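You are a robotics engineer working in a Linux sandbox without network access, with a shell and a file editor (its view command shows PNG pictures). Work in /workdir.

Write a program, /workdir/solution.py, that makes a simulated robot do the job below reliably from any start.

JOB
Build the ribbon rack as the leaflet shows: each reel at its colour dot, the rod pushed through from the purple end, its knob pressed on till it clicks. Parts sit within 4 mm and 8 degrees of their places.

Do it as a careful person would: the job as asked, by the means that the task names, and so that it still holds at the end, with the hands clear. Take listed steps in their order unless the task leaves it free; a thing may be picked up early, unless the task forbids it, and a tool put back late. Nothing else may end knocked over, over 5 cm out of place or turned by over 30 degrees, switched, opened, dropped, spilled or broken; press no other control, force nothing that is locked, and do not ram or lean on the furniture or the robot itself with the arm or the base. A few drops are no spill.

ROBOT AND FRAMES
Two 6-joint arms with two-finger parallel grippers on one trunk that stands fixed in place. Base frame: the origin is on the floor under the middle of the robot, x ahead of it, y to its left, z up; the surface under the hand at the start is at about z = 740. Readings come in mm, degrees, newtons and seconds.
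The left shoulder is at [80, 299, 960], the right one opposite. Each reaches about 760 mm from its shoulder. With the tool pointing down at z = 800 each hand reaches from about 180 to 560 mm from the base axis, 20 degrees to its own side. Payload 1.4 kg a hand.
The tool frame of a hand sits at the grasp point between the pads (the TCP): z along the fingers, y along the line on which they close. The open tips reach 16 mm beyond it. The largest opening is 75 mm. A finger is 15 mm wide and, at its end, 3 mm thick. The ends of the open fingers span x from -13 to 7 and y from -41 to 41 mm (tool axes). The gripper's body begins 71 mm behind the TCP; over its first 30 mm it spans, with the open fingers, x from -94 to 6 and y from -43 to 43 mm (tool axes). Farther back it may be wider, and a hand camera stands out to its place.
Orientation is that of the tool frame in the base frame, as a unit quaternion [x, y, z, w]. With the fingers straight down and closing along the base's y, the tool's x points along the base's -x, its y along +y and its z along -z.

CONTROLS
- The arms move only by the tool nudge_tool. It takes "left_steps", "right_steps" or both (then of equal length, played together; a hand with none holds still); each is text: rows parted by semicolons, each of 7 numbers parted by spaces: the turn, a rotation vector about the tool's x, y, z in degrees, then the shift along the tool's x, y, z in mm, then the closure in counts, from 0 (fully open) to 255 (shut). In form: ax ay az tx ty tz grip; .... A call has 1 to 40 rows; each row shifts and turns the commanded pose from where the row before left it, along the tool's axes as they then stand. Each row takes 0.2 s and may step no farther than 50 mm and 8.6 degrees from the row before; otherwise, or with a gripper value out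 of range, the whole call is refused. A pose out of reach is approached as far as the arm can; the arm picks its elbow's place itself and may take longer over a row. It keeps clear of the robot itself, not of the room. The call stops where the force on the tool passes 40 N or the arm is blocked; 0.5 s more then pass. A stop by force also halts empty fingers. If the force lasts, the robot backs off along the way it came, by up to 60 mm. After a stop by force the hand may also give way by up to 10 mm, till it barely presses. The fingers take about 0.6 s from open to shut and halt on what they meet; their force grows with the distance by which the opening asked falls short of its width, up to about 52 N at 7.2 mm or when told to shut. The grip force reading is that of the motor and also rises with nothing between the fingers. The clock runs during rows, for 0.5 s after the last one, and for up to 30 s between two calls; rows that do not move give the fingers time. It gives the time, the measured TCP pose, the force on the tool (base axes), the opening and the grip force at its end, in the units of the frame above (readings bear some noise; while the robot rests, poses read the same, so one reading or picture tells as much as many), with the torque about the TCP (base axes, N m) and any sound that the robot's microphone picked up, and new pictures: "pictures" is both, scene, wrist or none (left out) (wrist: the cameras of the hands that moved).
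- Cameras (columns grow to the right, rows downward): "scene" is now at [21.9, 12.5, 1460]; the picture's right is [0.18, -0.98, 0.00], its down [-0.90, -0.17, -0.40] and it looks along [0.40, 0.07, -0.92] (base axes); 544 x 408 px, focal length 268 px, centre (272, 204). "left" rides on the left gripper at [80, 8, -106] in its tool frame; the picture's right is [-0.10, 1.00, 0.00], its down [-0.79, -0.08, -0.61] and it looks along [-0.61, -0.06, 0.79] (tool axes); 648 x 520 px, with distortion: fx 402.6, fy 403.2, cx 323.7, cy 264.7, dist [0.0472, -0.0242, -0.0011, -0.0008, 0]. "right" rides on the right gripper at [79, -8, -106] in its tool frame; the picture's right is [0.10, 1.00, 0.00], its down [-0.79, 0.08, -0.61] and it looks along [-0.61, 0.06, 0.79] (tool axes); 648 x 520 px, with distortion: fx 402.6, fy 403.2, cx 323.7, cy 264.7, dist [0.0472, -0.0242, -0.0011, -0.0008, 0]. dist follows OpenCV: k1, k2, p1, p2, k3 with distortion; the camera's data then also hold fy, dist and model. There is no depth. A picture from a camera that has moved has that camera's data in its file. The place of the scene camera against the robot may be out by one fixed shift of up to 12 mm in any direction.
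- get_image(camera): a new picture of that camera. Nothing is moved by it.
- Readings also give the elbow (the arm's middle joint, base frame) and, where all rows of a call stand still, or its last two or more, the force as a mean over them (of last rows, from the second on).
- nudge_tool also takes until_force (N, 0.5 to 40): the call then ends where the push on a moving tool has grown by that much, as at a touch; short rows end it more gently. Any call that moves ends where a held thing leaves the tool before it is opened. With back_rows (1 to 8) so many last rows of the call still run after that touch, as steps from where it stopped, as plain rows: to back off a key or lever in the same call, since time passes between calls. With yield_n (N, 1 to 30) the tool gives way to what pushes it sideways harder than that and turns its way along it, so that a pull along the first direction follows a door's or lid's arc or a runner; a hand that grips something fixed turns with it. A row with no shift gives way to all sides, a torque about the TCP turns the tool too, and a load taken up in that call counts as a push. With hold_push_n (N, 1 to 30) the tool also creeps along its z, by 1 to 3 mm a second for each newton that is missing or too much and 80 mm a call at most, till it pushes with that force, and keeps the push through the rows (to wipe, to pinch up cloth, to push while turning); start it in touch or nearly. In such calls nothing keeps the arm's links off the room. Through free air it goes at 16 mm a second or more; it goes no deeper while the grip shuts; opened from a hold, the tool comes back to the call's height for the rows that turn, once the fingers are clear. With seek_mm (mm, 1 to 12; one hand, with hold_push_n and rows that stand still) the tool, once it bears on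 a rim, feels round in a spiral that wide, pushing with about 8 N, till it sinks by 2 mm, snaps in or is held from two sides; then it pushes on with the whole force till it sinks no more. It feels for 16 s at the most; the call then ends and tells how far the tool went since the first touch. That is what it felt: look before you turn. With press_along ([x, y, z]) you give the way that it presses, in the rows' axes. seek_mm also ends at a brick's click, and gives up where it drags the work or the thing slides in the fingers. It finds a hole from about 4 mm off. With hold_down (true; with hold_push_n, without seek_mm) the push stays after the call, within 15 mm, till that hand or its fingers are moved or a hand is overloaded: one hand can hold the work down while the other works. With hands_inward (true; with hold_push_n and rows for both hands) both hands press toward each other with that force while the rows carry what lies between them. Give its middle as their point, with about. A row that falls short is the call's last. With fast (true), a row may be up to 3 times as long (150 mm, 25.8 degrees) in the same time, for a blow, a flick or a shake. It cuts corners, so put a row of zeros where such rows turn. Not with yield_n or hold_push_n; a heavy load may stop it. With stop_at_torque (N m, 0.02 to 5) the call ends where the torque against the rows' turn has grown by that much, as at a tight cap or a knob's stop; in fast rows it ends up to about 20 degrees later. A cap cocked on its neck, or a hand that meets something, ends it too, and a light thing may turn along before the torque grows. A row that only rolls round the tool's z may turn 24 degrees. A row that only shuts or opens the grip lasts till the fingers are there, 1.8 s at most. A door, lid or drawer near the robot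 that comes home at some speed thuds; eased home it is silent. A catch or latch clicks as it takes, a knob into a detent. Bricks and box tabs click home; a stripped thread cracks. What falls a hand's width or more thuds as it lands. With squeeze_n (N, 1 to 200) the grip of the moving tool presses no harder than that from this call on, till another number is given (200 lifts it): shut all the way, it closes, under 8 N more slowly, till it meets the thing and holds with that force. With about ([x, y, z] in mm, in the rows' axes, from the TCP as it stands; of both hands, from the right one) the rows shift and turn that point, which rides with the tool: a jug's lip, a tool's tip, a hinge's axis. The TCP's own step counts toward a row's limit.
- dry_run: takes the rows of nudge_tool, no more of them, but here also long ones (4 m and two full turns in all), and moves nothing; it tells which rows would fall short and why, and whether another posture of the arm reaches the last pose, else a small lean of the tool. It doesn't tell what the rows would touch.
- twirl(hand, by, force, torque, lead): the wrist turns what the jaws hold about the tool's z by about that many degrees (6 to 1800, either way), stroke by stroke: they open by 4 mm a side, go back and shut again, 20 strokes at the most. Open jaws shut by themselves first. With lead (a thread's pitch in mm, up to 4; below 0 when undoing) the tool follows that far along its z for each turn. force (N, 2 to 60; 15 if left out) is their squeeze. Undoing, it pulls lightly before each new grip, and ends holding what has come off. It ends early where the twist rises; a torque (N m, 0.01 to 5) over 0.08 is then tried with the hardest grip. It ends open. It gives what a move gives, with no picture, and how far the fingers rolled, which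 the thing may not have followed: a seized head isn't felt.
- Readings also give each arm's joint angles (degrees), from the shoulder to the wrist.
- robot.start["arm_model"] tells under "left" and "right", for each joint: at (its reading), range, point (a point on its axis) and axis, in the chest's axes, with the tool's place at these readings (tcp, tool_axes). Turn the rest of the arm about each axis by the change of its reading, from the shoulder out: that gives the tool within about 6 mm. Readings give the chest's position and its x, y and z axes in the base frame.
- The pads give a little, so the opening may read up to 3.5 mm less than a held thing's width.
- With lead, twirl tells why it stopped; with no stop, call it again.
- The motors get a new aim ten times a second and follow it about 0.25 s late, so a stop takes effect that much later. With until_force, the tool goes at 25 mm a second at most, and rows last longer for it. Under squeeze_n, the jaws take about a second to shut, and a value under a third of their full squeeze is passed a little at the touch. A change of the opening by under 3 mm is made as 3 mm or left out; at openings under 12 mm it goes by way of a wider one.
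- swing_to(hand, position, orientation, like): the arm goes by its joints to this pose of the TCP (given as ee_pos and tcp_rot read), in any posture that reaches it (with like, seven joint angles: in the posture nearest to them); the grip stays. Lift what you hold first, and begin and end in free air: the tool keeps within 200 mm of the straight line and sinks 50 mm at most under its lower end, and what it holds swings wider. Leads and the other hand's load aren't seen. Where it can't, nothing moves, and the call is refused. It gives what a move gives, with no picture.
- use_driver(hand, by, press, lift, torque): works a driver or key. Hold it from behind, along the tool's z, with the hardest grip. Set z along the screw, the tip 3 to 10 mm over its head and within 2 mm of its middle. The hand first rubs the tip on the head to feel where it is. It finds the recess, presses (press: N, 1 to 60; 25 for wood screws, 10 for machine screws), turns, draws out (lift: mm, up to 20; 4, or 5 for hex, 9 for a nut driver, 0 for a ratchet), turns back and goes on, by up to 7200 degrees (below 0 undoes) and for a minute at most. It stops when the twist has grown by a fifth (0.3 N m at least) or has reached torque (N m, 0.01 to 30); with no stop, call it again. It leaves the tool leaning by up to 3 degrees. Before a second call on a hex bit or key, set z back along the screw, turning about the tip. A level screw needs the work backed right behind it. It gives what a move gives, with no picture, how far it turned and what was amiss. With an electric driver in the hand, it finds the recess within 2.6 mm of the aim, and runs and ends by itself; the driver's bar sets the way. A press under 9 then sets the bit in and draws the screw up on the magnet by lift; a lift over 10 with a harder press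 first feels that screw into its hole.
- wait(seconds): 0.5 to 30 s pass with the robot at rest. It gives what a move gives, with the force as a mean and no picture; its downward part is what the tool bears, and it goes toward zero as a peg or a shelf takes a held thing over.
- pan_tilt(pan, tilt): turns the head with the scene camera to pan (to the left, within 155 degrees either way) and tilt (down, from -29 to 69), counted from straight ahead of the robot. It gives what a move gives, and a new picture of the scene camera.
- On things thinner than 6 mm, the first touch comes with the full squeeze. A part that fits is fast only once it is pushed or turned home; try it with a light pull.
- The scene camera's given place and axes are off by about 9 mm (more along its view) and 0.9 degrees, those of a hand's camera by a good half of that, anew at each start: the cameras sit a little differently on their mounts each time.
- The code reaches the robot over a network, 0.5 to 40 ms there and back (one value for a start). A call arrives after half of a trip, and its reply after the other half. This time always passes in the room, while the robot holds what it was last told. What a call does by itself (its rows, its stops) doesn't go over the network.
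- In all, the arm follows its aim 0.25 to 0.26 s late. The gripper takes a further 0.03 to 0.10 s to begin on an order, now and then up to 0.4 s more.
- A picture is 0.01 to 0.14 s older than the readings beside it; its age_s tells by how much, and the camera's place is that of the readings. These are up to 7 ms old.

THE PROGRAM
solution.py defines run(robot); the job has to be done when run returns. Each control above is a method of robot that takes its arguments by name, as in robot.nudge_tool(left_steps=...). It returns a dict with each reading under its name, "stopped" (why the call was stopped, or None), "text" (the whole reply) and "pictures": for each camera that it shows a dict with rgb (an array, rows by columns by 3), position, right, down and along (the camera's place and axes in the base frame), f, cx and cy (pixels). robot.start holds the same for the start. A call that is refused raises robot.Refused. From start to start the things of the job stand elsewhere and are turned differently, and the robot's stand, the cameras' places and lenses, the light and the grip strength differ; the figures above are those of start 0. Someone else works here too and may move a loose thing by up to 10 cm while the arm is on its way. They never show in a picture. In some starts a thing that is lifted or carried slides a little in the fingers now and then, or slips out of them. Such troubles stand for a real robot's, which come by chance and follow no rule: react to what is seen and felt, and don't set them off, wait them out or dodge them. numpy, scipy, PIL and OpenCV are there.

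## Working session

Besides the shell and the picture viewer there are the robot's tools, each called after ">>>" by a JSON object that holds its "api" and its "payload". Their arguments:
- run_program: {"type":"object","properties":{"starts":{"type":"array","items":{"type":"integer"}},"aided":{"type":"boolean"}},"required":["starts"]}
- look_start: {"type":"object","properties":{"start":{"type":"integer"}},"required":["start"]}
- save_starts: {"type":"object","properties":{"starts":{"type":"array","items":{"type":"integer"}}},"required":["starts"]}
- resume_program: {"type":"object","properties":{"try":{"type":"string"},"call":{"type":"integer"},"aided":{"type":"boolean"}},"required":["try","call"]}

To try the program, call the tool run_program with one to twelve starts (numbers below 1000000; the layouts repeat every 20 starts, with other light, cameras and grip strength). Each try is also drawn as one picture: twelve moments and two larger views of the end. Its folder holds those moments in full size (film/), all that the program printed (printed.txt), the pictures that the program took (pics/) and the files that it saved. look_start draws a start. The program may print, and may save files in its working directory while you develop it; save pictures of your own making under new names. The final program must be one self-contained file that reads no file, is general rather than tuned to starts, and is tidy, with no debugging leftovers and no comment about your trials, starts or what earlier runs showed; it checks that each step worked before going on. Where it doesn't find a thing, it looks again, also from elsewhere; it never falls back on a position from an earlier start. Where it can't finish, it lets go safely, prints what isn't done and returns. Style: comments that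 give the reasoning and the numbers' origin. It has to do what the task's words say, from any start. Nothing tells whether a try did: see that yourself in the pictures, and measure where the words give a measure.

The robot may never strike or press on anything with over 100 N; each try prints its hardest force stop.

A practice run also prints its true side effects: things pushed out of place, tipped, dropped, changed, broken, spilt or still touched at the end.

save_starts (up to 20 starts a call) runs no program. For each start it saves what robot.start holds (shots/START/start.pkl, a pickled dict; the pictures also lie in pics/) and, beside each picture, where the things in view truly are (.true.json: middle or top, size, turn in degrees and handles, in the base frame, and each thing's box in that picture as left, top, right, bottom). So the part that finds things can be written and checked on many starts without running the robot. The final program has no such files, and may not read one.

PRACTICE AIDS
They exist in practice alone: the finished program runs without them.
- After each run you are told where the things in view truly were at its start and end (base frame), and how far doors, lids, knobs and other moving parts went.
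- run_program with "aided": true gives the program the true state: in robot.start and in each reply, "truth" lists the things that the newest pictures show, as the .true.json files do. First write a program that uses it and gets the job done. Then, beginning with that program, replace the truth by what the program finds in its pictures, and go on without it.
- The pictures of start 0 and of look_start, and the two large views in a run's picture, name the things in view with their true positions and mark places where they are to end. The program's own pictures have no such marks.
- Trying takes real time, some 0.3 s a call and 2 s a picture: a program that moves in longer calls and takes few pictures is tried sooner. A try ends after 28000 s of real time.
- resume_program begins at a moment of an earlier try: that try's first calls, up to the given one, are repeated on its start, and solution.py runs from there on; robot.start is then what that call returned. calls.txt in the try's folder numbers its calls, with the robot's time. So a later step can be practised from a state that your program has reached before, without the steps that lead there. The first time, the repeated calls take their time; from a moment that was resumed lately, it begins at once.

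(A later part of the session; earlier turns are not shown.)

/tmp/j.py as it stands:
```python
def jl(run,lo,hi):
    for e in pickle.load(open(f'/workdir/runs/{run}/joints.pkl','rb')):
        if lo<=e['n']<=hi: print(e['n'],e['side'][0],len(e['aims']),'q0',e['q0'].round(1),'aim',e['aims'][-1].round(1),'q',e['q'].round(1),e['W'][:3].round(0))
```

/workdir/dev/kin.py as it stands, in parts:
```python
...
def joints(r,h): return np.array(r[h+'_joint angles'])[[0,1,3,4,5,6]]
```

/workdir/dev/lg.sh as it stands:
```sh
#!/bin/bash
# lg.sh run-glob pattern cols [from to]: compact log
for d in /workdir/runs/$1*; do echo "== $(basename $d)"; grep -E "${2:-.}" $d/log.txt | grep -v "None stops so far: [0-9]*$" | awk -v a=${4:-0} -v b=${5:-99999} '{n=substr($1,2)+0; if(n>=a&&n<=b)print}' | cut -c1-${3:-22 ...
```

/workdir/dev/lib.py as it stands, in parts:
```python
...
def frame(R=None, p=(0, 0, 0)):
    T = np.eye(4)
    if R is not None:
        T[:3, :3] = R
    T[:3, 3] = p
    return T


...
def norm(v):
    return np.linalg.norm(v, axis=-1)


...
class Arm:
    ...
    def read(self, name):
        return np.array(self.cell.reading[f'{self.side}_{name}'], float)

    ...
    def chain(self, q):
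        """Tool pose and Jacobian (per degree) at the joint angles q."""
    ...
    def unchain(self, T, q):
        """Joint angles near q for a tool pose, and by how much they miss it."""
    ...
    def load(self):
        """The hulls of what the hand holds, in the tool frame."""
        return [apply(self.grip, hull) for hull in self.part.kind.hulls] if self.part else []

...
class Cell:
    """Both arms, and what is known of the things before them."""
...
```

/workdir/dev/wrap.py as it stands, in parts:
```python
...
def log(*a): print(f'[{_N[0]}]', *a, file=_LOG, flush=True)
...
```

View /workdir/pics/a.png

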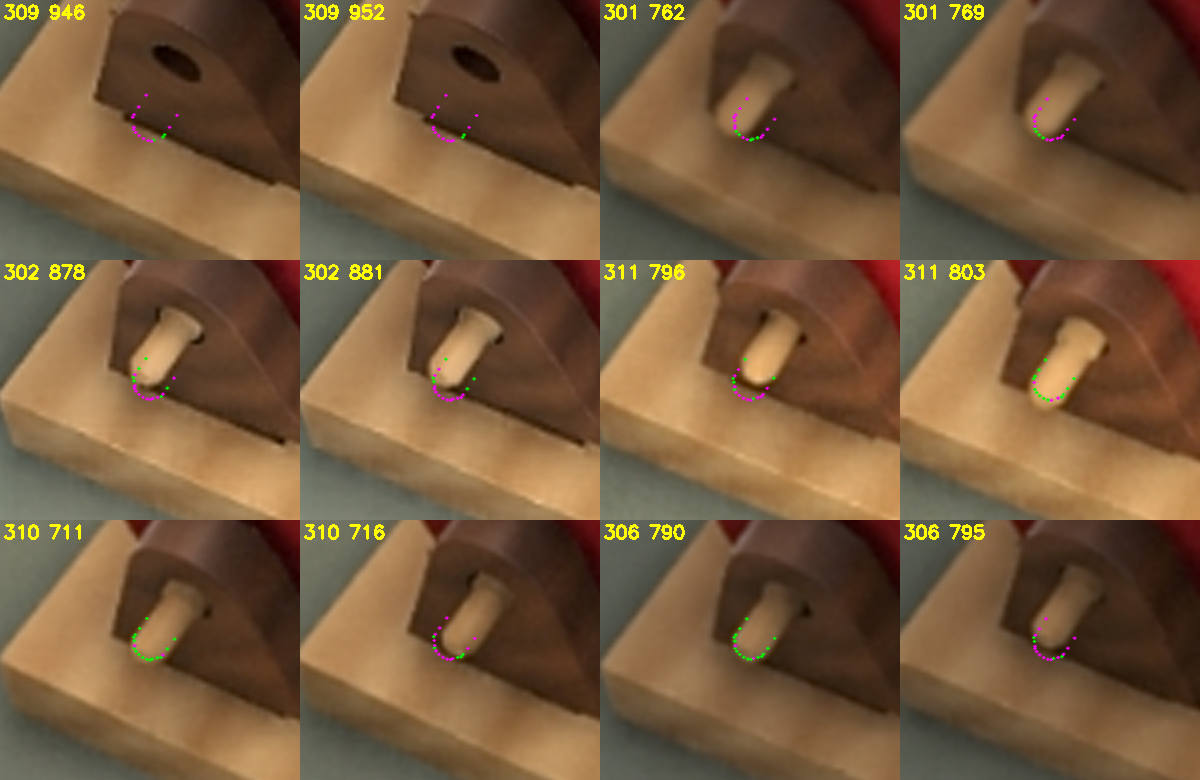

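```bash
cd /workdir && python dev/v.py 030_start309 4 .5 884r 889r 900r 908r 921r 930r 943r 946r 890r 901r 922r 947r
```

```text
(no output)
```

View /workdir/pics/a.png

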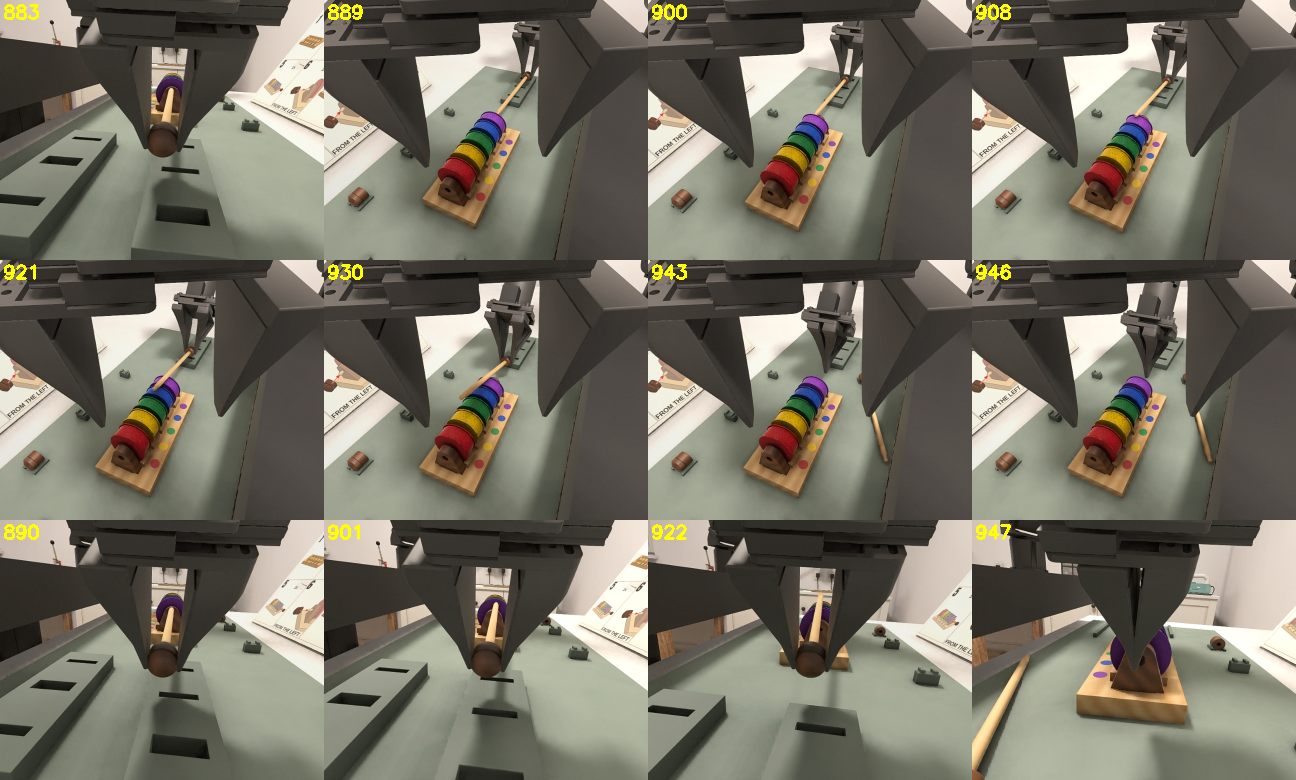

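```bash
cd /workdir && python dev/v.py 030_start309 5 2.5 847:270,110,390,300 862:270,110,390,300 868:270,110,390,300 877:270,110,390,300 883:270,110,390,300 847r:270,110,390,300 862r:270,110,390,300 868r:270,110,390,300 877r:270,110,390,300 883r:270,110,390,300; dev/lg.sh 030_start309 "." 150 840 890
```

```text
== 030_start309
[841] took rod 20.5 [0.06 -0.32 0.56 0.03 0.05 -0.13]
[847] grip rod [0.02 0.15 -0.05 -0.67 -0. 0.24] 97 0.98 97
[848] base [-0.77 -0.89 -3.48 -0.21 -0.24 -0.2] 123 0.83
[857] base [0.26 -0.04 0.36 -0.15 -0.15 0.18] 108 0.86
[865] aimed [-0.07 -12.1 -0.12 0.06 0.56 0.92]
[866] in [-1.41 -0.01 0.31 0.1 1.62 0.8] [0. -2.4 -0.6]
[867] in [0.69 8.93 -4.27 -1.7 1.15 0.75] [1.1 -3.4 1.6]
[868] base [2.08 1.66 3.8 -0.18 -0.18 0.28] 103 0.73
[870] base [-0.53 -0.14 -1.89 -0.04 -0.27 0.26] 121 0.87
[879] base [-0.11 -0. -0.57 -0.01 -0.11 0.06] 126 0.91
[880] aimed [0.37 -9.95 0.35 -0.34 0.23 -0.01]
[881] in [-0.58 2.68 1.73 -0.22 0.57 0.02] [0.3 -0.1 0.2]
[882] in [-0.24 10.66 -1.37 -1.47 0.7 -0.33] [-0.2 -3.6 0.7]
[883] base [0.35 0.57 1.87 -0.05 0.1 0.57] 103 0.82
[887] base [0.92 11.9 -0.3 1.27 0.4 -0.09] 225 0.95
[889] base [1.07 20.57 0.09 1.25 0.45 0.42] 226 0.96
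[890] base [0.36 -0.15 0.12 -0.07 -0.02 0.08] 96 0.85
[890] rod [-3.4 -176.15 -4.33 -1.22 0.62 -1.36] [-0.56 -2.31 0.48] [0. 0. 1.]
```

View /workdir/pics/a.png

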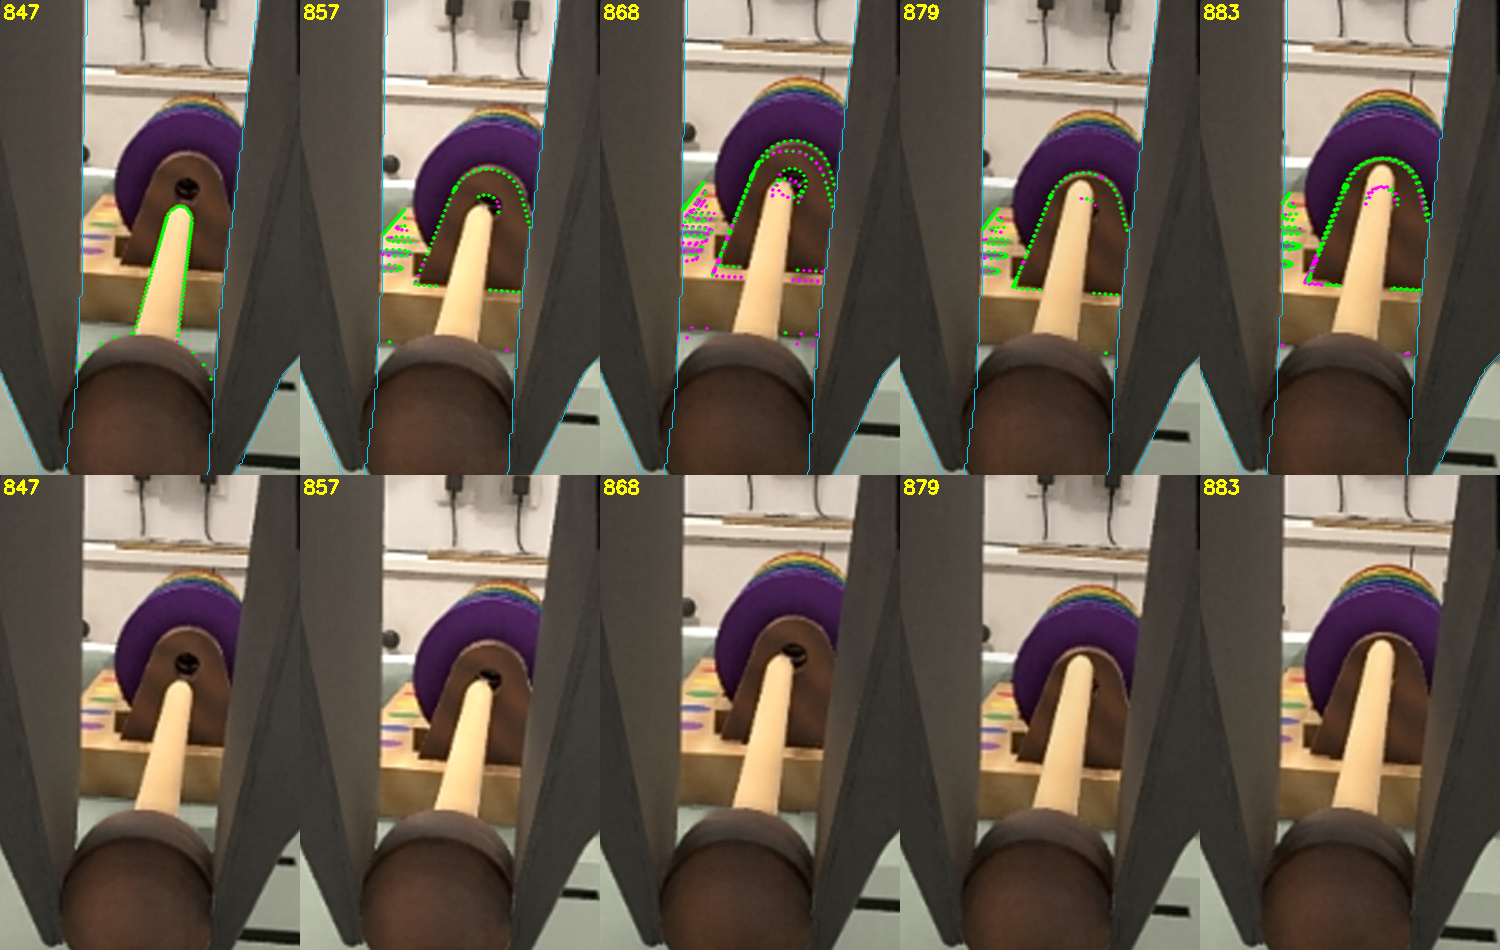

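```bash
cd /workdir && dev/lg.sh 030_start304 "." 230 585 625 | grep -v " base "; dev/lg.sh 030_start302 "." 230 915 950 | grep -v " base "; dev/lg.sh 030_start303 "." 200 815 850 | grep -v " base "
```

```text
== 030_start304
[602] aimed (0, 0) [-0.71 0.89 0.] 6.4 [0.38 -0.24 0.91] [-1.5 0.4 -0.1]
[603] tap [-1.4 1.21 -3.34] [-1.8 0.9 3.1]
[605] home [-1.77 -1.48 34.75 -0.87 -0.38 0.12] [0.1 -0.3 18.6]
[606] >> nudge_tool stopped in row 12 (left hand): the force on the tool passed its limit at 40 N (the readings are from after the stop); the commanded pose is now the measured one stopped in row 12 (left hand): the force on the
[606] TROUBLE stopped in row 12 (left hand): the force on the tool passed its limit at 40 N (the readings are from after the stop); the commanded pose is now the measured one
[613] REEL red
[616] grip red reel [-0.03 0.05 0.12 -0.01 0. -0.01] 41 0.73 41
[624] aimed (0, 0) [-0.23 0.2 0.] 5.0 [-0.08 -0.31 -0.14] [-0.8 -1.1 -0.3]
[625] tap [-3. 1.61 -7.41] [-1.1 0.3 0.5]
== 030_start302
[915] KNOB
[921] guess knob 0.7 [54, 31] [659.49 238.99 758.39 -0. 0.03 179.66]
[921] guess knob 0.94 [56, 45] [657.7 239.1 758.24 -0.04 0. -1.48]
[921] guess knob 0.94 [54, 47] [659.77 241.71 757.52 0.01 0. 0.1]
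[921] guess knob 0.7 [52, 33] [657.42 238.53 758.39 0. 0.08 178.32]
[921] found knob [129.2 159.26 -7.5 -0.28 0.21 -0.4]
[926] refine knob [2.2 1.28 -4.07 0.01 -0. 1.06] 38 0.88
[930] took knob 19.8 [-0.9 -0.39 -0.49 0.08 0.42 0.13]
[934] >> nudge_tool stopped in row 9 (left hand): the arm was blocked; the commanded pose is now the measured one stopped in row 9 (left hand): the arm was blocked; the commanded pose is now the measured one
[934] TROUBLE stopped in row 9 (left hand): the arm was blocked; the commanded pose is now the measured one
[939] KNOB
[943] grip knob [0.05 0.01 -1.26 0.25 0. -0.] 26 0.96 26
== 030_start303
[818] refine knob [4.76 0.93 -0.35 -0. 0. 0.05] 41 0.95
[832] short [-1.48 0.8 3.91 -0.51 -1.97 1.11] [-2.5 0.2 0.2]
[832] TROUBLE the fingers do not get down around the knob
[840] KNOB
[843] saw ['knob'] [134.22 157.66 -4.68 0.03 -0.16 -1.43]
[849] guess knob 0.91 [53, 48] [577.53 210.54 760.39 0.06 0. 1.97]
[849] guess knob 0.56 [29, 19] [578.1 207.69 759.36 53.55 -92.16 -95.01]
[849] guess knob 0.89 [48, 47] [578.61 207.59 758.35 -0.1 0. 1.]
[849] guess knob 0.55 [29, 18] [579.22 207.17 758.16 -0.56 127.09 126.97]
[849] guess knob 0.67 [51, 29] [577.52 208.07 759.98 -0. 0.04 -179.97]
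[849] guess knob 0.44 [29, 26] [577.87 208.76 757.92 -80.42 -46.42 42.11]
[849] guess knob 0.66 [51, 30] [578.34 207.69 758.86 0. -0.03 -178.99]
[849] guess knob 0.44 [31, 24] [579.08 207.31 759.4 -90.09 1.03 1.03]
[849] found knob [134.96 157.12 -4.68 0.09 -0.16 0.52]
```

```bash
cd /workdir && for r in runs/030_* runs/025_* runs/024_*; do echo -n "$(basename $r): "; awk '/ROD$/{f=1} /KNOB$/{if(f==1)f=2} f==1&&/aimed/{a++} f==2&&/aimed/{b++} f==2&&/press/{p=$3} END{print "rod tries",a,"knob tries",b,"last force",p}' $r/log.txt; done
```

```text
030_start300: rod tries 1 knob tries 1 last force 14
030_start301: rod tries 1 knob tries 1 last force 14
030_start302: rod tries 1 knob tries 2 last force 14
030_start303: rod tries 1 knob tries 1 last force 16
030_start304: rod tries 1 knob tries 2 last force 16
030_start305: rod tries 1 knob tries 1 last force 16
030_start306: rod tries 1 knob tries 4 last force 24
030_start307: rod tries 1 knob tries 1 last force 16
030_start308: rod tries 1 knob tries 1 last force 14
030_start309: rod tries 3 knob tries 1 last force 12
030_start310: rod tries 1 knob tries 1 last force 14
030_start311: rod tries 1 knob tries 1 last force 16
025_start100: rod tries  knob tries  last force 
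025_start101: rod tries 1 knob tries 1 last force 14
025_start102: rod tries 1 knob tries 1 last force 16
025_start103: rod tries 1 knob tries 1 last force 16
025_start104: rod tries 1 knob tries 1 last force 14
025_start105: rod tries  knob tries  last force 
025_start108: rod tries 1 knob tries 1 last force 14
025_start117: rod tries 1 knob tries 1 last force 14
024_start60: rod tries 1 knob tries 5 last force 16
024_start62: rod tries 1 knob tries 1 last force 14
024_start63: rod tries 2 knob tries 3 last force 16
024_start66: rod tries 1 knob tries 3 last force 14
024_start69: rod tries 2 knob tries 3 last force 14
024_start71: rod tries 1 knob tries 2 last force 16
024_start72: rod tries 1 knob tries 1 last force 14
024_start77: rod tries 1 knob tries 5 last force 14
```

```bash
cd /workdir && cat /tmp/j.py; dev/py <<'P'
import pickle
J=pickle.load(open('runs/030_start302/joints.pkl','rb'))
for e in J:
    if 928<=e['n']<=938: print(e['n'],e['side'],'q0',e['q0'].round(1),'aim',e['aims'][-1].round(1),len(e['aims']),'q',e['q'].round(1),e['ok'],e['W'][:3].round(1),e['T'][:3,3].round())
e=[e for e in J if e['n']==934][0]; print(e['aims'].round(1))
P
grep -h "cal " runs/030_start302/log.txt; python - <<'P'
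import pickle
s=pickle.load(open('/workdir/shots/0/start.pkl','rb')); print(s['arm_model']['left']['range'])
P
```

```text
def jl(run,lo,hi):
    for e in pickle.load(open(f'/workdir/runs/{run}/joints.pkl','rb')):
        if lo<=e['n']<=hi: print(e['n'],e['side'][0],len(e['aims']),'q0',e['q0'].round(1),'aim',e['aims'][-1].round(1),'q',e['q'].round(1),e['W'][:3].round(0))
928 left q0 [ -0.2  66.2  49.2  49.2  55.8 -88.4] aim [ -0.9  71.3  45.4  47.6  55.8 -88.9] 5 q [ -0.7  71.1  44.4  49.7  55.8 -88.8] True [-1.9  0.   0.4] [654. 246. 769.]
929 left q0 [ -0.7  71.1  44.4  49.7  55.8 -88.8] aim [ -0.7  70.6  45.8  47.5  55.2 -88.7] 2 q [ -0.7  70.7  45.3  48.   55.6 -88.8] True [ 1.2 -0.3 -0.4] [657. 245. 770.]
930 left q0 [ -0.7  70.7  45.3  48.   55.6 -88.8] aim [ -0.7  70.6  45.8  47.5  55.2 -88.7] 2 q [ -0.6  70.7  45.2  48.2  55.6 -88.7] True [ 1.2 -0.1  0.6] [657. 246. 770.]
931 left q0 [ -0.6  70.7  45.2  48.2  55.6 -88.7] aim [ -0.6  67.8  44.6  50.6  55.7 -88.6] 5 q [ -0.6  69.4  44.6  50.8  55.6 -88.7] True [ 0.   0.4 -0.2] [654. 245. 783.]
932 left q0 [ -0.6  69.4  44.6  50.8  55.6 -88.7] aim [ -0.5  67.8  31.2  66.1  55.6 -88.6] 7 q [ -0.6  70.7  26.5  69.2  55.6 -88.8] True [2.9 0.4 0.4] [652. 246. 849.]
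934 left q0 [ -0.6  70.7  26.5  69.2  55.6 -88.8] aim [  1.8  29.   96.1  57.8  57.1 -86.8] 9 q [  1.7  29.8  98.5  57.2  56.7 -86.9] False [-1.5  0.1  0.3] [437. 233. 851.]
936 left q0 [  1.6  29.8  98.   57.   56.6 -86.9] aim [  1.7  26.  100.   56.4  56.7 -86.8] 2 q [  1.7  29.2  96.1  57.9  56.7 -86.8] True [ 0.1  0.1 -0.5] [448. 232. 865.]
938 left q0 [  1.7  29.2  96.1  57.9  56.7 -86.8] aim [ 32.1  25.1  75.2  72.1  99.7 -16.4] 13 q [ 30.9  27.3  71.3  73.2  99.1 -17.9] True [-2.1  1.   0.6] [426. 126. 979.]
[[  0.1  58.1  46.8  61.7  56.2 -88.2]
 [  0.3  52.   56.8  60.1  56.4 -88.1]
 [  0.5  47.1  65.5  58.6  56.5 -88. ]
 [  0.7  42.9  72.8  57.7  56.7 -87.8]
 [  1.   39.1  79.4  57.2  56.8 -87.6]
 [  1.2  35.5  85.3  57.   56.9 -87.4]
 [  1.5  32.2  90.9  57.   57.  -87.1]
 [  1.8  29.   96.1  57.8  57.1 -86.8]
 [  1.8  29.   96.1  57.8  57.1 -86.8]]
[26] cal 7 [-2.59 -1.04 -1.25 -3.88 -1.46 -2.5 ] [-34.71  24.08  -0.66] [1.08 1.   0.98]
[49] cal 7 [ 1.5  -0.54 -1.5  -2.08 -0.79  0.08] [-7.44 22.54  2.48] [1.02 1.   1.01]
[[-148.0, 173.0], [-88.0, 118.0], [0.0, 0.0], [2.0, 175.0], [-88.0, 88.0], [2.0, 178.0], [-118.0, 118.0]]
```

```bash
cd /workdir && grep -h "cal " runs/030_start303/log.txt; dev/lg.sh 030_start303 "REEL|aimed|tap|home|left|TROUBLE|took" 150 500 760; dev/py <<'P'
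exec(open('/tmp/j.py').read())
import pickle
jl('030_start303',560,604)
P
```

```text
[26] cal 7 [-1.54 -1.59 -0.38  5.08  0.07 -1.43] [ 11.39 -32.77  -5.33] [1.02 1.   0.98]
[49] cal 7 [ 2.17 -0.98 -0.38  0.4   1.88 -1.65] [ 10.67 -31.66   1.95] [0.96 1.   1.02]
== 030_start303
[502] aimed (0, 0) [-0.8 1.32 0.] 0.0 [0.94 0.67 -0.29] [-2. 2. 0.]
[503] tap [-2.88 3.03 -12.7] [-2.2 1.6 -0.4]
[505] home [-1.01 -0.18 1.92 -0.45 -0.32 0.12] [1.2 -1.7 2.9]
[510] left purple reel [0.23 -0.27 -0.1 0.19 0. -0.12] 81 0.72
[510] REEL blue
[523] took blue reel 21.7 [-0.85 -0.05 0.6 0.14 -0.16 0.05]
[550] aimed (0, 0) [-2.59 2.28 0.] -2.5 [1.13 1.5 0.29] [1.6 -1.2 0.2]
[551] tap [-6.93 3.21 -12.] [-2.3 1.1 -0.3]
[553] home [-1.26 0.99 2.65 0.25 0.03 -0.04] [1.9 -1.7 1.4]
[558] left blue reel [-0.25 0.32 -0.5 -0.04 -0. -0.05] 54 0.48
[558] REEL green
[572] took green reel 21.7 [0.42 -0.26 0.44 0.1 -0.07 -0.56]
[589] aimed (0, 0) [0.15 0.24 0.] 4.9 [-0.31 -0.47 0.66] [0.1 -1.1 -1.]
[590] tap [0.35 0.22 -8.09] [-1.7 1.1 -1.7]
[592] home [-36.59 2.83 6.61 2.26 7.67 -0.11] [0.4 -2. -0.2]
[594] home [-50.87 25.59 -0.39 5.11 8.09 0.36] [2.4 -2. 1.6]
[597] >> nudge_tool None left hand out of reach, approached as far as the arm can: row 2 (row 2: joint 4 at its end (1 is at the shoulder); short by
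[597] TROUBLE the left arm does not reach there
[606] REEL yellow
[623] took yellow reel 21.7 [-0.55 -0.07 0.78 -0.2 -0.61 0.3]
[648] aimed (0, 0) [-0.93 0.76 0.] 8.3 [0.79 1.19 0.89] [-1.5 1.1 0.2]
[649] tap [-0.99 0.86 1.91] [-1.8 -0.2 3.2]
[663] aimed (0, -1) [-0.58 -0.55 0.] 6.5 [0.59 1.6 0.71] [1.8 0. -0.7]
[664] tap [4.82 -3.28 -9.21] [-3. 1.4 -1.3]
[666] home [2.26 -1.12 2.44 0.38 0.74 -0.04] [1.7 -0.3 2.1]
[671] left yellow reel [0.78 -0.25 -0.49 0.71 -0. -1.64] 63 0.79
[671] REEL red
[688] took red reel 21.7 [1.29 -0.08 -1.19 -0.33 -1.54 0.22]
[703] aimed (0, 0) [0.41 -0.15 0.] 5.5 [-0.11 -0.29 0.64] [-1.2 0.6 0.1]
[704] tap [-0.53 0.38 -10.82] [-1.3 1.2 -0.2]
[706] home [3.81 -1. -0.96 0.16 0.06 -0.06] [2.1 -1.7 2.]
[711] left red reel [0.51 0.66 -0. -0.05 -0. -0.2] 78 0.97
[735] took rod 20.5 [-0.11 -0.8 -0.55 0.05 -0.02 -0.35]
[759] aimed [-0.79 -10.52 0.81 -0.44 1.42 1.08]
560 l 17 q0 [35.7 60.1 40.5 71.7 92.8 37.1] aim [ -3.8   8.8 114.8  50.9  81.4 -78.7] q [ -3.4   9.3 114.7  50.4  81.9 -78.2] [2. 1. 1.]
563 l 17 q0 [ -3.4   9.3 114.7  50.4  81.9 -78.2] aim [ -1.8   9.  114.9  42.5  89.9  -1.9] q [ -1.7   9.6 114.8  42.7  89.7  -2. ] [0. 1. 0.]
565 l 2 q0 [ -1.7   9.6 114.8  42.7  89.7  -2. ] aim [ -1.8   9.  114.9  42.5  89.9  -1.9] q [ -1.7   9.4 114.9  42.5  89.6  -1.8] [-0.  0. -0.]
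567 l 5 q0 [ -1.7   9.4 114.9  42.5  89.6  -1.8] aim [  1.   24.9 104.2  47.4  91.    2.8] q [  1.   24.  105.4  46.3  90.8   2.7] [-1.  0. -0.]
569 l 3 q0 [  1.   24.  105.4  46.3  90.8   2.7] aim [ -3.   27.  107.8  41.4  89.8  -1.1] q [ -2.5  26.3 107.6  41.6  90.2  -0.6] [ 1. -0.  0.]
570 l 4 q0 [ -2.5  26.3 107.6  41.6  90.2  -0.6] aim [ -3.   29.6 110.1  36.6  90.9  -1.1] q [ -2.7  28.9 110.1  36.5  90.5  -0.7] [1. 0. 1.]
571 l 2 q0 [ -2.7  28.9 110.1  36.5  90.5  -0.7] aim [ -2.9  28.9 109.6  37.1  90.4  -0.2] q [ -2.7  28.9 110.   36.7  90.5  -0.4] [-1. -0.  0.]
572 l 2 q0 [ -2.7  28.9 110.   36.7  90.5  -0.4] aim [ -2.9  28.9 109.6  37.1  90.4  -0.2] q [ -2.7  28.9 110.   36.8  90.6  -0.2] [-0. -0.  1.]
573 l 5 q0 [ -2.7  28.9 110.   36.8  90.6  -0.2] aim [ -2.9  25.6 107.2  42.1  90.5  -0.4] q [ -2.7  26.3 108.2  41.1  90.5  -0.3] [-0.  0. -1.]
574 l 6 q0 [ -2.7  26.3 108.2  41.1  90.5  -0.3] aim [-2.9 19.9 99.  55.9 90.4 -0.4] q [ -2.5  20.6 100.   55.2  90.6  -0.2] [ 0. -0.  0.]
576 l 13 q0 [ -2.5  20.6 100.   55.2  90.6  -0.2] aim [32.7 55.3 42.8 73.4 92.8 34.1] q [32.7 54.6 44.7 72.4 92.7 34.1] [-2.  2.  0.]
578 l 2 q0 [32.7 54.6 44.7 72.4 92.7 34.1] aim [32.5 55.5 41.5 74.7 92.5 33.8] q [32.6 55.  41.9 74.2 92.6 34.1] [-2.  1. -1.]
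580 l 5 q0 [32.6 55.  41.9 74.2 92.6 34.1] aim [31.2 64.7 24.9 85.7 89.1 32.6] q [31.5 62.6 28.2 73.7 89.4 32.9] [-3.  1. -2.]
581 l 5 q0 [31.5 62.6 28.2 73.7 89.4 32.9] aim [31.4 61.6 33.1 85.7 90.2 33.5] q [31.4 62.5 32.4 77.2 90.  33.4] [ 1.  0. -1.]
582 l 3 q0 [31.4 62.5 32.4 77.2 90.  33.4] aim [31.9 61.3 34.  86.5 89.9 32.8] q [31.8 62.6 33.6 77.5 89.9 33.1] [ 1. -2. -1.]
584 l 3 q0 [31.8 62.6 33.6 77.5 89.9 33.1] aim [31.7 62.6 31.5 87.8 88.7 33. ] q [31.8 62.3 32.8 76.9 89.2 33.2] [-2.  2.  0.]
585 l 3 q0 [31.8 62.3 32.8 76.9 89.2 33.2] aim [31.6 62.4 32.1 88.8 89.1 33.1] q [31.7 62.3 32.7 77.5 89.3 33.2] [ 2. -1.  1.]
586 l 3 q0 [31.7 62.3 32.7 77.5 89.3 33.2] aim [31.6 62.4 32.  89.5 89.2 33.1] q [31.7 62.5 34.7 78.  89.3 33.2] [ 2. -1. -2.]
587 l 2 q0 [31.7 62.5 34.7 78.  89.3 33.2] aim [32.  63.9 32.3 88.6 90.  33.4] q [31.9 62.9 33.6 77.  89.7 33.3] [-2.  1. -2.]
589 l 3 q0 [31.9 62.9 33.6 77.  89.7 33.3] aim [31.8 61.3 35.5 86.8 89.6 34. ] q [31.9 62.7 34.6 77.8 89.7 33.9] [ 0. -1. -1.]
590 l 4 q0 [31.9 62.7 34.6 77.8 89.7 33.9] aim [31.8 65.2 33.9 87.6 89.6 33.7] q [31.9 64.2 34.8 77.2 89.7 33.8] [-2.  1. -2.]
591 l 10 q0 [31.9 64.2 34.8 77.2 89.7 33.8] aim [32.1 62.  45.5 76.5 89.6 32.9] q [32.6 63.  44.4 75.8 87.7 33.7] [ 0. -2. -0.]
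593 l 8 q0 [32.6 63.  44.4 75.8 87.7 33.7] aim [31.8 55.8 59.  68.8 90.5 33.9] q [32.1 57.  57.9 70.  90.  33.9] [ 2. -2.  2.]
595 l 8 q0 [32.1 57.  57.9 70.  90.  33.9] aim [32.  56.9 57.3 79.8 89.9 33.8] q [32.2 56.8 57.6 79.2 90.  33.9] [-0.  0. -0.]
596 l 2 q0 [32.2 56.8 57.6 79.2 90.  33.9] aim [32.  56.9 57.3 79.8 89.9 33.8] q [32.2 56.8 57.3 79.6 90.  33.9] [-1.  2. -1.]
597 l 6 q0 [32.2 56.8 57.3 79.6 90.  33.9] aim [32.1 54.6 51.  96.3 89.9 33.7] q [32.2 56.5 57.  81.7 89.8 33.9] [-0. -1. -1.]
599 l 2 q0 [32.2 56.5 57.  81.7 89.9 33.9] aim [32.1 56.4 56.4 91.5 89.7 33.7] q [32.3 56.5 57.  81.7 89.9 33.8] [-1.  0.  0.]
600 l 2 q0 [32.3 56.5 57.  81.7 89.9 33.8] aim [32.2 55.3 55.  93.2 89.8 33.7] q [32.2 53.8 57.2 82.  89.9 33.9] [ 0. -1. -0.]
601 l 2 q0 [32.2 53.8 57.2 82.  89.9 33.9] aim [32.2 55.3 55.  93.2 89.8 33.7] q [32.3 53.7 57.5 82.  89.9 33.9] [ 2. -0. -0.]
602 r 2 q0 [-24.    0.1 113.   65.6  88.3 -19.8] aim [-24.2   0.2 113.1  65.7  88.5 -20.2] q [-24.    0.1 113.   65.6  88.3 -19.8] [ 0. -0.  0.]
603 r 2 q0 [-24.    0.1 113.   65.6  88.3 -19.8] aim [-24.2   0.2 113.1  65.7  88.5 -20.2] q [-24.    0.1 113.   65.6  88.3 -19.8] [-0. -1. -0.]
```

```bash
cd /workdir && dev/py <<'P'
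import pickle,glob,re
import matplotlib
rows=[]
for d in sorted(glob.glob('runs/0[23]*')):
    try: J=pickle.load(open(d+'/joints.pkl','rb')); L=open(d+'/log.txt').read()
    except Exception: continue
    c=re.findall(r'cal \d \[([^\]]*)\]',L)
    if len(c)<2: continue
    off={'left':np.array(c[0].split(),float),'right':np.array(c[1].split(),float)}
    for e in J:
        if e['ok'] and e['n']>50 and 'aims' in e and e['aims'][-1][3]>70 and np.linalg.norm(e['W'][:3])<6:
            rows.append((d[5:],e['n'],e['side'][0],off[e['side']],e['q'],e['aims'][-1]))
print(len(rows))
import collections
by=collections.defaultdict(list)
for r in rows: by[(r[0],r[2])].append(r)
for k,v in by.items():
    bad=[r for r in v if r[5][3]-r[4][3]>3]
    good=[r for r in v if r[5][3]-r[4][3]<1.8 and r[4][2]<40]
    g=max(good,key=lambda r:r[4][3]+0) if good else None
    if bad or (g and g[4][3]+g[3][3]>79):
        print(k,'off',v[0][3].round(1),'| best ok',g and (g[1],g[4][1:5].round().tolist()),'| bad',[(r[1],r[4][1:5].round().tolist(),round(r[5][3])) for r in bad[:3]])
P
```

```text
Traceback (most recent call last):
  File "/tmp/_p.py", line 4, in <module>
    import matplotlib
ModuleNotFoundError: No module named 'matplotlib'
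```

```bash
cd /workdir && cat > /tmp/q4.py <<'P'
import pickle,glob,re
rows=[]
for d in sorted(glob.glob('runs/0[23]*')):
    try: J=pickle.load(open(d+'/joints.pkl','rb')); L=open(d+'/log.txt').read()
    except Exception: continue
    c=re.findall(r'cal \d \[([^\]]*)\]',L)
    if len(c)<2: continue
    off={'left':np.array(c[0].split(),float),'right':np.array(c[1].split(),float)}
    for e in J:
        if e['ok'] and e['n']>50 and 'aims' in e and e['aims'][-1][3]>70 and np.linalg.norm(e['W'][:3])<6:
            rows.append((d[5:],e['n'],e['side'][0],off[e['side']],e['q'],e['aims'][-1]))
print(len(rows))
import collections
by=collections.defaultdict(list)
for r in rows: by[(r[0],r[2])].append(r)
for k,v in by.items():
    bad=[r for r in v if r[5][3]-r[4][3]>3]
    good=[r for r in v if r[5][3]-r[4][3]<1.8 and r[4][2]<40]
    g=max(good,key=lambda r:r[4][3]+0) if good else None
    if bad or (g and g[4][3]+g[3][3]>79):
        print(k,'off',v[0][3].round(1),'| best ok',g and (g[1],g[4][1:5].round().tolist()),'| bad',[(r[1],r[4][1:5].round().tolist(),round(r[5][3])) for r in bad[:3]])
P
dev/py < /tmp/q4.py
```

```text
4073
('020_start23', 'l') off [1.  1.2 0.9 1.3 2.1 1.2 0.8] | best ok (564, [65.0, 34.0, 72.0, 55.0]) | bad [(576, [66.0, 29.0, 72.0, 55.0], 76)]
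('021_start24', 'l') off [2.9 1.6 1.  1.7 3.3 1.2 0.7] | best ok (83, [65.0, 30.0, 82.0, 92.0]) | bad []
('021_start31', 'l') off [1.1 1.7 1.2 1.4 2.3 1.6 7.9] | best ok (480, [60.0, 32.0, 81.0, 90.0]) | bad []
('021_start42', 'l') off [1.1 0.9 0.9 1.  1.2 1.2 1.2] | best ok (531, [64.0, 30.0, 82.0, 91.0]) | bad []
('022_start31', 'r') off [1.  0.8 1.7 1.2 1.2 1.1 1. ] | best ok None | bad [(887, [6.0, 113.0, 65.0, 91.0], 70), (920, [6.0, 112.0, 65.0, 91.0], 70)]
('022_start31', 'l') off [1.1 2.  1.4 1.  1.8 1.7 8.6] | best ok (562, [62.0, 28.0, 78.0, 94.0]) | bad [(762, [31.0, 59.0, 76.0, 95.0], 81), (782, [33.0, 57.0, 78.0, 96.0], 82), (828, [29.0, 61.0, 76.0, 96.0], 83)]
('022_start42', 'l') off [1.4 0.6 1.  1.2 1.5 1.3 0.8] | best ok (728, [59.0, 24.0, 83.0, 96.0]) | bad [(936, [10.0, 119.0, 63.0, 86.0], 72)]
('022_start42', 'r') off [2.1 0.9 1.4 1.6 1.6 1.6 1.1] | best ok (301, [58.0, 39.0, 78.0, 93.0]) | bad []
('022_start43', 'l') off [1.5 1.7 2.  1.2 2.6 1.5 1.4] | best ok (392, [61.0, 35.0, 73.0, 97.0]) | bad [(652, [66.0, 30.0, 72.0, 55.0], 75)]
('022_start44', 'l') off [2.1 1.6 1.1 0.9 1.9 1.3 1.1] | best ok (413, [58.0, 37.0, 84.0, 88.0]) | bad []
('022_start52', 'l') off [1.6 1.2 0.7 1.3 2.3 1.  0.5] | best ok (570, [61.0, 32.0, 81.0, 90.0]) | bad []
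('022_start52', 'r') off [1.8 2.  1.4 1.6 1.7 1.4 1.6] | best ok (359, [57.0, 38.0, 78.0, 92.0]) | bad []
('024_start62', 'l') off [1.6 1.9 1.1 3.  3.2 0.9 1.1] | best ok (733, [62.0, 29.0, 83.0, 95.0]) | bad []
('024_start62', 'r') off [1.5 1.1 0.8 1.3 1.  1.2 0.9] | best ok (385, [58.0, 36.0, 81.0, 94.0]) | bad []
('024_start63', 'l') off [1.5 1.3 1.2 1.4 2.5 1.1 1.2] | best ok (514, [63.0, 34.0, 77.0, 93.0]) | bad [(510, [63.0, 27.0, 74.0, 93.0], 82), (519, [65.0, 30.0, 75.0, 93.0], 78), (523, [66.0, 28.0, 74.0, 92.0], 78)]
('024_start71', 'l') off [1.4 1.6 0.9 1.  1.3 1.3 1.1] | best ok (643, [60.0, 32.0, 81.0, 90.0]) | bad []
('024_start72', 'l') off [1.7 2.2 1.1 1.1 2.7 1.  0.9] | best ok (646, [60.0, 33.0, 80.0, 90.0]) | bad []
('024_start72', 'r') off [1.7 1.1 0.9 1.7 1.6 0.9 1.1] | best ok (379, [48.0, 39.0, 79.0, 71.0]) | bad []
('025_start102', 'l') off [0.9 0.7 1.9 0.9 0.8 1.5 1.1] | best ok (646, [67.0, 23.0, 87.0, 91.0]) | bad []
('025_start103', 'l') off [1.2 1.3 1.4 1.5 2.3 1.3 0.8] | best ok (526, [60.0, 36.0, 78.0, 93.0]) | bad [(521, [63.0, 25.0, 76.0, 93.0], 82), (524, [64.0, 26.0, 75.0, 93.0], 85), (774, [65.0, 32.0, 73.0, 55.0], 78)]
('025_start103', 'r') off [1.3 1.5 2.2 2.4 1.7 1.4 0.5] | best ok (210, [61.0, 35.0, 81.0, 89.0]) | bad []
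('025_start104', 'l') off [1.6 2.9 1.  3.4 2.8 1.2 2. ] | best ok (461, [57.0, 40.0, 82.0, 90.0]) | bad []
('025_start105', 'r') off [1.2 1.3 1.4 0.6 1.4 1.5 1.1] | best ok (1942, [63.0, 32.0, 80.0, 90.0]) | bad [(666, [59.0, 40.0, 74.0, 92.0], 77), (1499, [67.0, 25.0, 77.0, 92.0], 81), (1599, [66.0, 27.0, 78.0, 91.0], 83)]
('025_start108', 'l') off [1.6 1.3 0.8 1.8 1.2 1.4 1.1] | best ok (496, [63.0, 31.0, 84.0, 93.0]) | bad []
('025_start108', 'r') off [1.5 1.9 2.  2.4 1.6 1.8 1.3] | best ok (709, [52.0, 35.0, 78.0, 100.0]) | bad []
('026_start121', 'l') off [0.9 3.  0.8 2.5 3.7 1.4 1. ] | best ok (852, [61.0, 35.0, 81.0, 92.0]) | bad []
('026_start121', 'r') off [2.6 1.3 1.  1.4 0.8 1.2 1.3] | best ok (384, [52.0, 32.0, 81.0, 99.0]) | bad []
('026_start123', 'l') off [1.  1.3 1.3 1.7 2.  1.5 0.6] | best ok (649, [57.0, 29.0, 78.0, 97.0]) | bad [(944, [65.0, 26.0, 73.0, 96.0], 77)]
('026_start123', 'r') off [1.  1.3 1.2 1.4 0.7 1.  0.8] | best ok (708, [66.0, 33.0, 83.0, 78.0]) | bad []
('026_start124', 'r') off [1.4 1.3 1.7 1.3 1.  1.7 1.2] | best ok (525, [64.0, 35.0, 79.0, 90.0]) | bad []
('029_start126', 'r') off [2.1 1.2 0.9 0.7 2.1 1.9 1.8] | best ok (1123, [57.0, 38.0, 81.0, 98.0]) | bad []
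('029_start131', 'l') off [2.  0.6 0.9 1.4 1.1 1.6 2.6] | best ok (1095, [54.0, 32.0, 74.0, 100.0]) | bad [(254, [63.0, 31.0, 66.0, 101.0], 70)]
('030_start302', 'l') off [-2.6 -1.  -1.2 -3.9 -1.5 -2.5] | best ok (725, [66.0, 26.0, 85.0, 91.0]) | bad []
('030_start303', 'l') off [-1.5 -1.6 -0.4  5.1  0.1 -1.4] | best ok (532, [60.0, 37.0, 79.0, 93.0]) | bad [(527, [63.0, 26.0, 76.0, 93.0], 81), (530, [65.0, 27.0, 75.0, 93.0], 85), (531, [62.0, 34.0, 78.0, 93.0], 82)]
('030_start304', 'l') off [-1.9 -1.  -0.5  0.3  0.9 -2.1] | best ok (467, [57.0, 40.0, 83.0, 89.0]) | bad []
('030_start307', 'l') off [ 0.  -0.8 -0.7  0.2  1.7 -0.1] | best ok (467, [58.0, 37.0, 85.0, 89.0]) | bad []
('030_start308', 'r') off [-1.5 -0.9 -1.4  1.   2.4  1.3] | best ok (617, [55.0, 32.0, 79.0, 99.0]) | bad []
('030_start311', 'l') off [-0.  -0.7 -1.1  2.6  0.5 -0.1] | best ok (666, [63.0, 26.0, 79.0, 94.0]) | bad []
```

```bash
cd /workdir && cat > /tmp/q4b.py <<'P'
import pickle,glob,re
st=pickle.load(open('shots/0/start.pkl','rb'))
class Rb: start=st
cell=Cell(Rb)
arms={'left':cell.left,'right':cell.right}
for d in sorted(glob.glob('runs/02[4-9]*')+glob.glob('runs/030*')):
    try: J=pickle.load(open(d+'/joints.pkl','rb'))
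    except Exception: continue
    out={}
    for e in J:
        if e['ok'] and e['n']>55 and e['q'][2]<60 and np.linalg.norm(e['W'][:3])<6 and not e['pressing']:
            a=arms[e['side']]; Tr=a.chain(e['q'])[0]
            real,miss=a.unchain(frame(e['T'][:3,:3],Tr[:3,3]),e['q'])
            out.setdefault(e['side'],[]).append((e['aims'][-1][3]-e['q'][3],real[2],real[3],miss,e['q'][2],e['q'][3],e['n']))
    for s,v in out.items():
        v=np.array(v); bad=v[v[:,0]>3]; good=v[v[:,0]<1.8]
        if len(bad) or (len(good) and (good[:,2].max()>84 or good[:,1].min()<15)):
            print(d[5:],s[0],'good: max q4 %.0f min elbow %.0f'%(good[:,2].max(),good[:,1].min()),'bad',[(int(b[1]),int(b[2]),round(b[3],1)) for b in bad[:12]])
P
dev/py < /tmp/q4b.py | sed 's/np.float64//g'
```

```text
024_start63 r good: max q4 76 min elbow 14 bad []
024_start63 l good: max q4 98 min elbow -5 bad [(26, 78, (17.8)), (29, 78, (14.7)), (28, 77, (16.5)), (28, 78, (15.7)), (30, 78, (14.3)), (32, 74, (9.4))]
024_start71 l good: max q4 96 min elbow 3 bad []
024_start72 l good: max q4 87 min elbow 14 bad []
025_start103 r good: max q4 85 min elbow 21 bad []
025_start103 l good: max q4 102 min elbow -5 bad [(24, 79, (18.2)), (26, 79, (17.1)), (32, 74, (9.3)), (4, 92, (10.3))]
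025_start104 l good: max q4 91 min elbow 14 bad []
025_start105 r good: max q4 98 min elbow -3 bad [(18, 87, (1.9)), (25, 79, (14.0)), (26, 80, (12.7)), (20, 82, (16.3)), (26, 80, (12.5))]
026_start121 r good: max q4 97 min elbow 3 bad []
026_start123 l good: max q4 99 min elbow -5 bad [(25, 77, (17.7))]
026_start123 r good: max q4 87 min elbow 29 bad []
026_start124 r good: max q4 86 min elbow 24 bad []
026_start131 l good: max q4 93 min elbow 0 bad []
026_start131 r good: max q4 82 min elbow 11 bad []
029_start121 r good: max q4 85 min elbow 47 bad []
029_start123 l good: max q4 98 min elbow -5 bad []
029_start131 l good: max q4 92 min elbow 2 bad [(23, 73, (8.2))]
030_start301 r good: max q4 87 min elbow 14 bad []
030_start303 l good: max q4 102 min elbow -5 bad [(25, 79, (17.2)), (26, 78, (16.6)), (10, 94, (13.3)), (28, 77, (15.3)), (32, 79, (10.4)), (15, 90, (12.4)), (31, 80, (10.8)), (32, 79, (9.8)), (-1, 100, (10.0)), (15, 89, (12.3)), (0, 99, (10.4)), (46, 90, (0.0))]
030_start304 l good: max q4 90 min elbow 14 bad []
030_start305 r good: max q4 91 min elbow 0 bad []
030_start307 l good: max q4 90 min elbow 14 bad []
030_start311 l good: max q4 95 min elbow 1 bad []
```

```bash
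cd /workdir && dev/lg.sh 030_start306 "KNOB|took|grip|aimed|touched|press|TROUBLE|refine|found" 215 796 960 | head -60
```

```text
== 030_start306
[796] KNOB
[802] found knob [131.65 161.29 -7.24 -0.3 0.15 0.3]
[807] refine knob [0.62 0.22 -1.34 0. -0. -0.16] 39 0.91
[810] took knob 20.8 [-0.18 -0.89 1.05 0.03 0.02 0.13]
[816] grip knob [-0.06 -0.07 -2.08 12.52 0. -0.] 24 0.63 SLID 20
[840] aimed [0.27 16.63 1.63 1.49 0.59 -0.02] [0.84 1.28 0.31 0.29 -0.01 -0.09]
[841] touched [-0.98 12.31 1.46 1.58 0.93 -0.37] [0.7 2.4 -0.8] [0.3 -0.6 0.4]
[842] touched [-0.78 10.95 -0.39 2.73 1.1 -0.46] [-0.7 1.6 -0.2] [-0.8 -2.1 -0.2]
[843] press 2 9.4 [0.1 2. 0.3] [-0.15 -0.31 0.08 -0.08 -0.05 -0.11] [-0.8 -1.9 -0.2] [-0.01 0.33 0.4 0.08 0.01 0.12]
[844] press 4 9.4 [0.2 4.3 0.5] [0.07 0.13 0.19 -0.12 0.01 0.09] [-0.6 -3.5 0.6] [0.1 0.71 0.66 0.19 -0.02 0.15]
[850] aimed [-0.11 19.38 2.29 -0.22 -0.53 -0.27] [0.32 0.97 0.18 0.23 -0.01 0.18]
[851] touched [-0.58 12.58 2.21 -0.11 0.33 -0.1] [-0.2 1.8 -0.2] [0. -1.8 0.9]
[852] touched [-0.44 10.62 0.61 0.89 0.79 0.12] [-0.4 3.3 0.1] [0.1 -2.2 1.1]
[853] press 2 9.7 [-0.7 2.5 -0.6] [-0.13 -0.27 0.02 0.01 -0.03 -0.14] [-0.2 -2.1 0.1] [-0.08 0.3 0.55 0.07 0.05 0.06]
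[854] press 4 9.5 [0.1 4.1 0.2] [0.02 -0.02 0.2 -0.1 0.13 0.19] [0.4 -4. -1.] [-0.01 0.76 0.84 0.19 0.04 0.17]
[860] aimed [1.11 16.77 1.26 -0.09 0.53 -0.08] [-0.42 0.42 -0.34 0.06 0.02 0.37]
[861] touched [-0.1 11.61 0.38 0.43 1.26 -0.13] [0.5 1.8 0.] [-0.2 -1.5 0.5]
[862] touched [0.27 9.22 -0.79 1.13 1.41 -0.22] [0.5 4.2 0.3] [-0.2 -3. 0.9]
[863] press 2 8.7 [-0.1 1.9 -1.3] [-0.51 -0.49 -0.04 0. -0. -0.17] [-0.9 -2.5 0.6] [0.56 0.08 0.72 0.05 -0.08 0.09]
[864] press 4 8.8 [-0.1 4.6 -0.6] [-0.55 -0.14 0.15 -0.05 0.08 -0.13] [-0.6 -3.9 0.2] [0.6 0.37 1.03 0.12 0.03 0.05]
[871] aimed [0.14 17.4 -0.18 0.54 0.35 -0.34] [0.19 -0.75 -0.18 0.01 0.45 0.4]
[872] touched [0.26 10.31 -0.1 0.52 0.54 -0.72] [0.6 0.7 0.] [-1.2 -0.5 0.2]
[873] touched [0.22 7.83 -1.79 1.53 1.04 -0.46] [-0.1 2.7 -0.5] [1. -2.1 1.8]
[874] press 2 5.5 [-0.1 0.8 -0.1] [-0.55 -1.7 0.67 -0.47 0.03 -0.17] [-1.3 -1. -0.6] [1.12 2.11 1.12 0.51 -0.13 0.21]
[875] press 4 3.1 [1.4 4.1 -1.] [-0.71 -3.22 1.22 -0.91 0.39 0.21] [-0.4 -4.2 0.2] [0.48 2.9 1.65 0.58 -0.1 0.28]
[876] press 6 0.8 [-0.7 6.3 -0.4] [-1.32 -4.15 -0.11 0.4 -0. -0.31] [-1.6 -6.2 0.3] [-0.72 4.57 0.86 0.48 0.11 0.41]
[877] press 8 -0.7 [0.2 8.9 0.2] [-1. -3.77 -0.45 0.26 0.01 0.04] [0.5 -8.3 0.7] [-0.24 6.42 1.08 0.45 0.21 0.47]
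[878] press 10 -1.6 [-0.5 10.4 -1.5] [-0.8 -4.16 -0.33 0.15 0.17 0.23] [-0.6 -11.4 1.8] [-0.46 6.9 1.19 0.42 0.24 0.35]
[879] press 12 -2.5 [-0.6 13.4 -0.7] [-0.58 -4.54 -0.33 0.06 0.06 0.19] [-0.6 -13.5 1.1] [-0.47 7.41 1.29 0.37 0.19 0.33]
[880] press 14 -3.5 [-0.7 15.4 -0.5] [-0.63 -5.23 -0.25 -0.04 0.34 0.38] [-0.2 -14.6 1.7] [-0.34 7.69 1.22 0.35 0.1 0.28]
[882] press 16 -4.6 [-1.4 17.3 -0.3] [-0.64 -5.9 -0.19 -0.18 0.12 0.08] [-1.4 -18. 1.6] [-0.7 8.11 1.31 0.37 0.2 0.19]
[884] press 18 -5.5 [-1.2 21.1 1.4] [-0.68 -6.41 -0.09 -0.24 0.35 0.29] [-1.6 -20.9 2.] [-0.95 8.44 1.39 0.34 0.14 0.14]
[886] press 20 -6.5 [-1.6 23.4 1.1] [-0.65 -7.21 0.16 -0.24 0.52 0.4] [-1. -21.1 4.5] [-0.97 8.65 1.49 0.36 0.1 0.21]
[888] press 22 -10.3 [-1.1 24.1 0.4] [-1.08 -10.48 0.32 -0.43 0.6 0.16] [-2.9 -23.4 3.2] [-0.88 9.14 1.68 0.34 0.1 0.12]
[890] press 24 -15.0 [-0.6 22.4 2.1] [-1.07 -13.91 0.45 -0.49 0.4 -0.27] [-2.1 -26.8 3.9] [-1.07 10.4 1.92 0.25 0.3 0.02]
[894] TROUBLE the base is not where it was
[907] KNOB
[911] grip knob [-0. 0.01 1.86 1.26 -0. -0.] 12 0.34 SLID 9
[911] TROUBLE the knob is not to be made out in the fingers
[930] KNOB
[934] grip knob [0.01 0. 1.99 0.93 0. 0.] 14 0.4 SLID 7
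[946] took rod 0.0 [-0.48 1.22 -0.12 0.08 -0.1 0.1]
[946] TROUBLE the fingers did not get the rod
[956] KNOB
[960] grip knob [-0.01 0.01 -0.19 0.29 -0. 0.] 15 0.41 15
```

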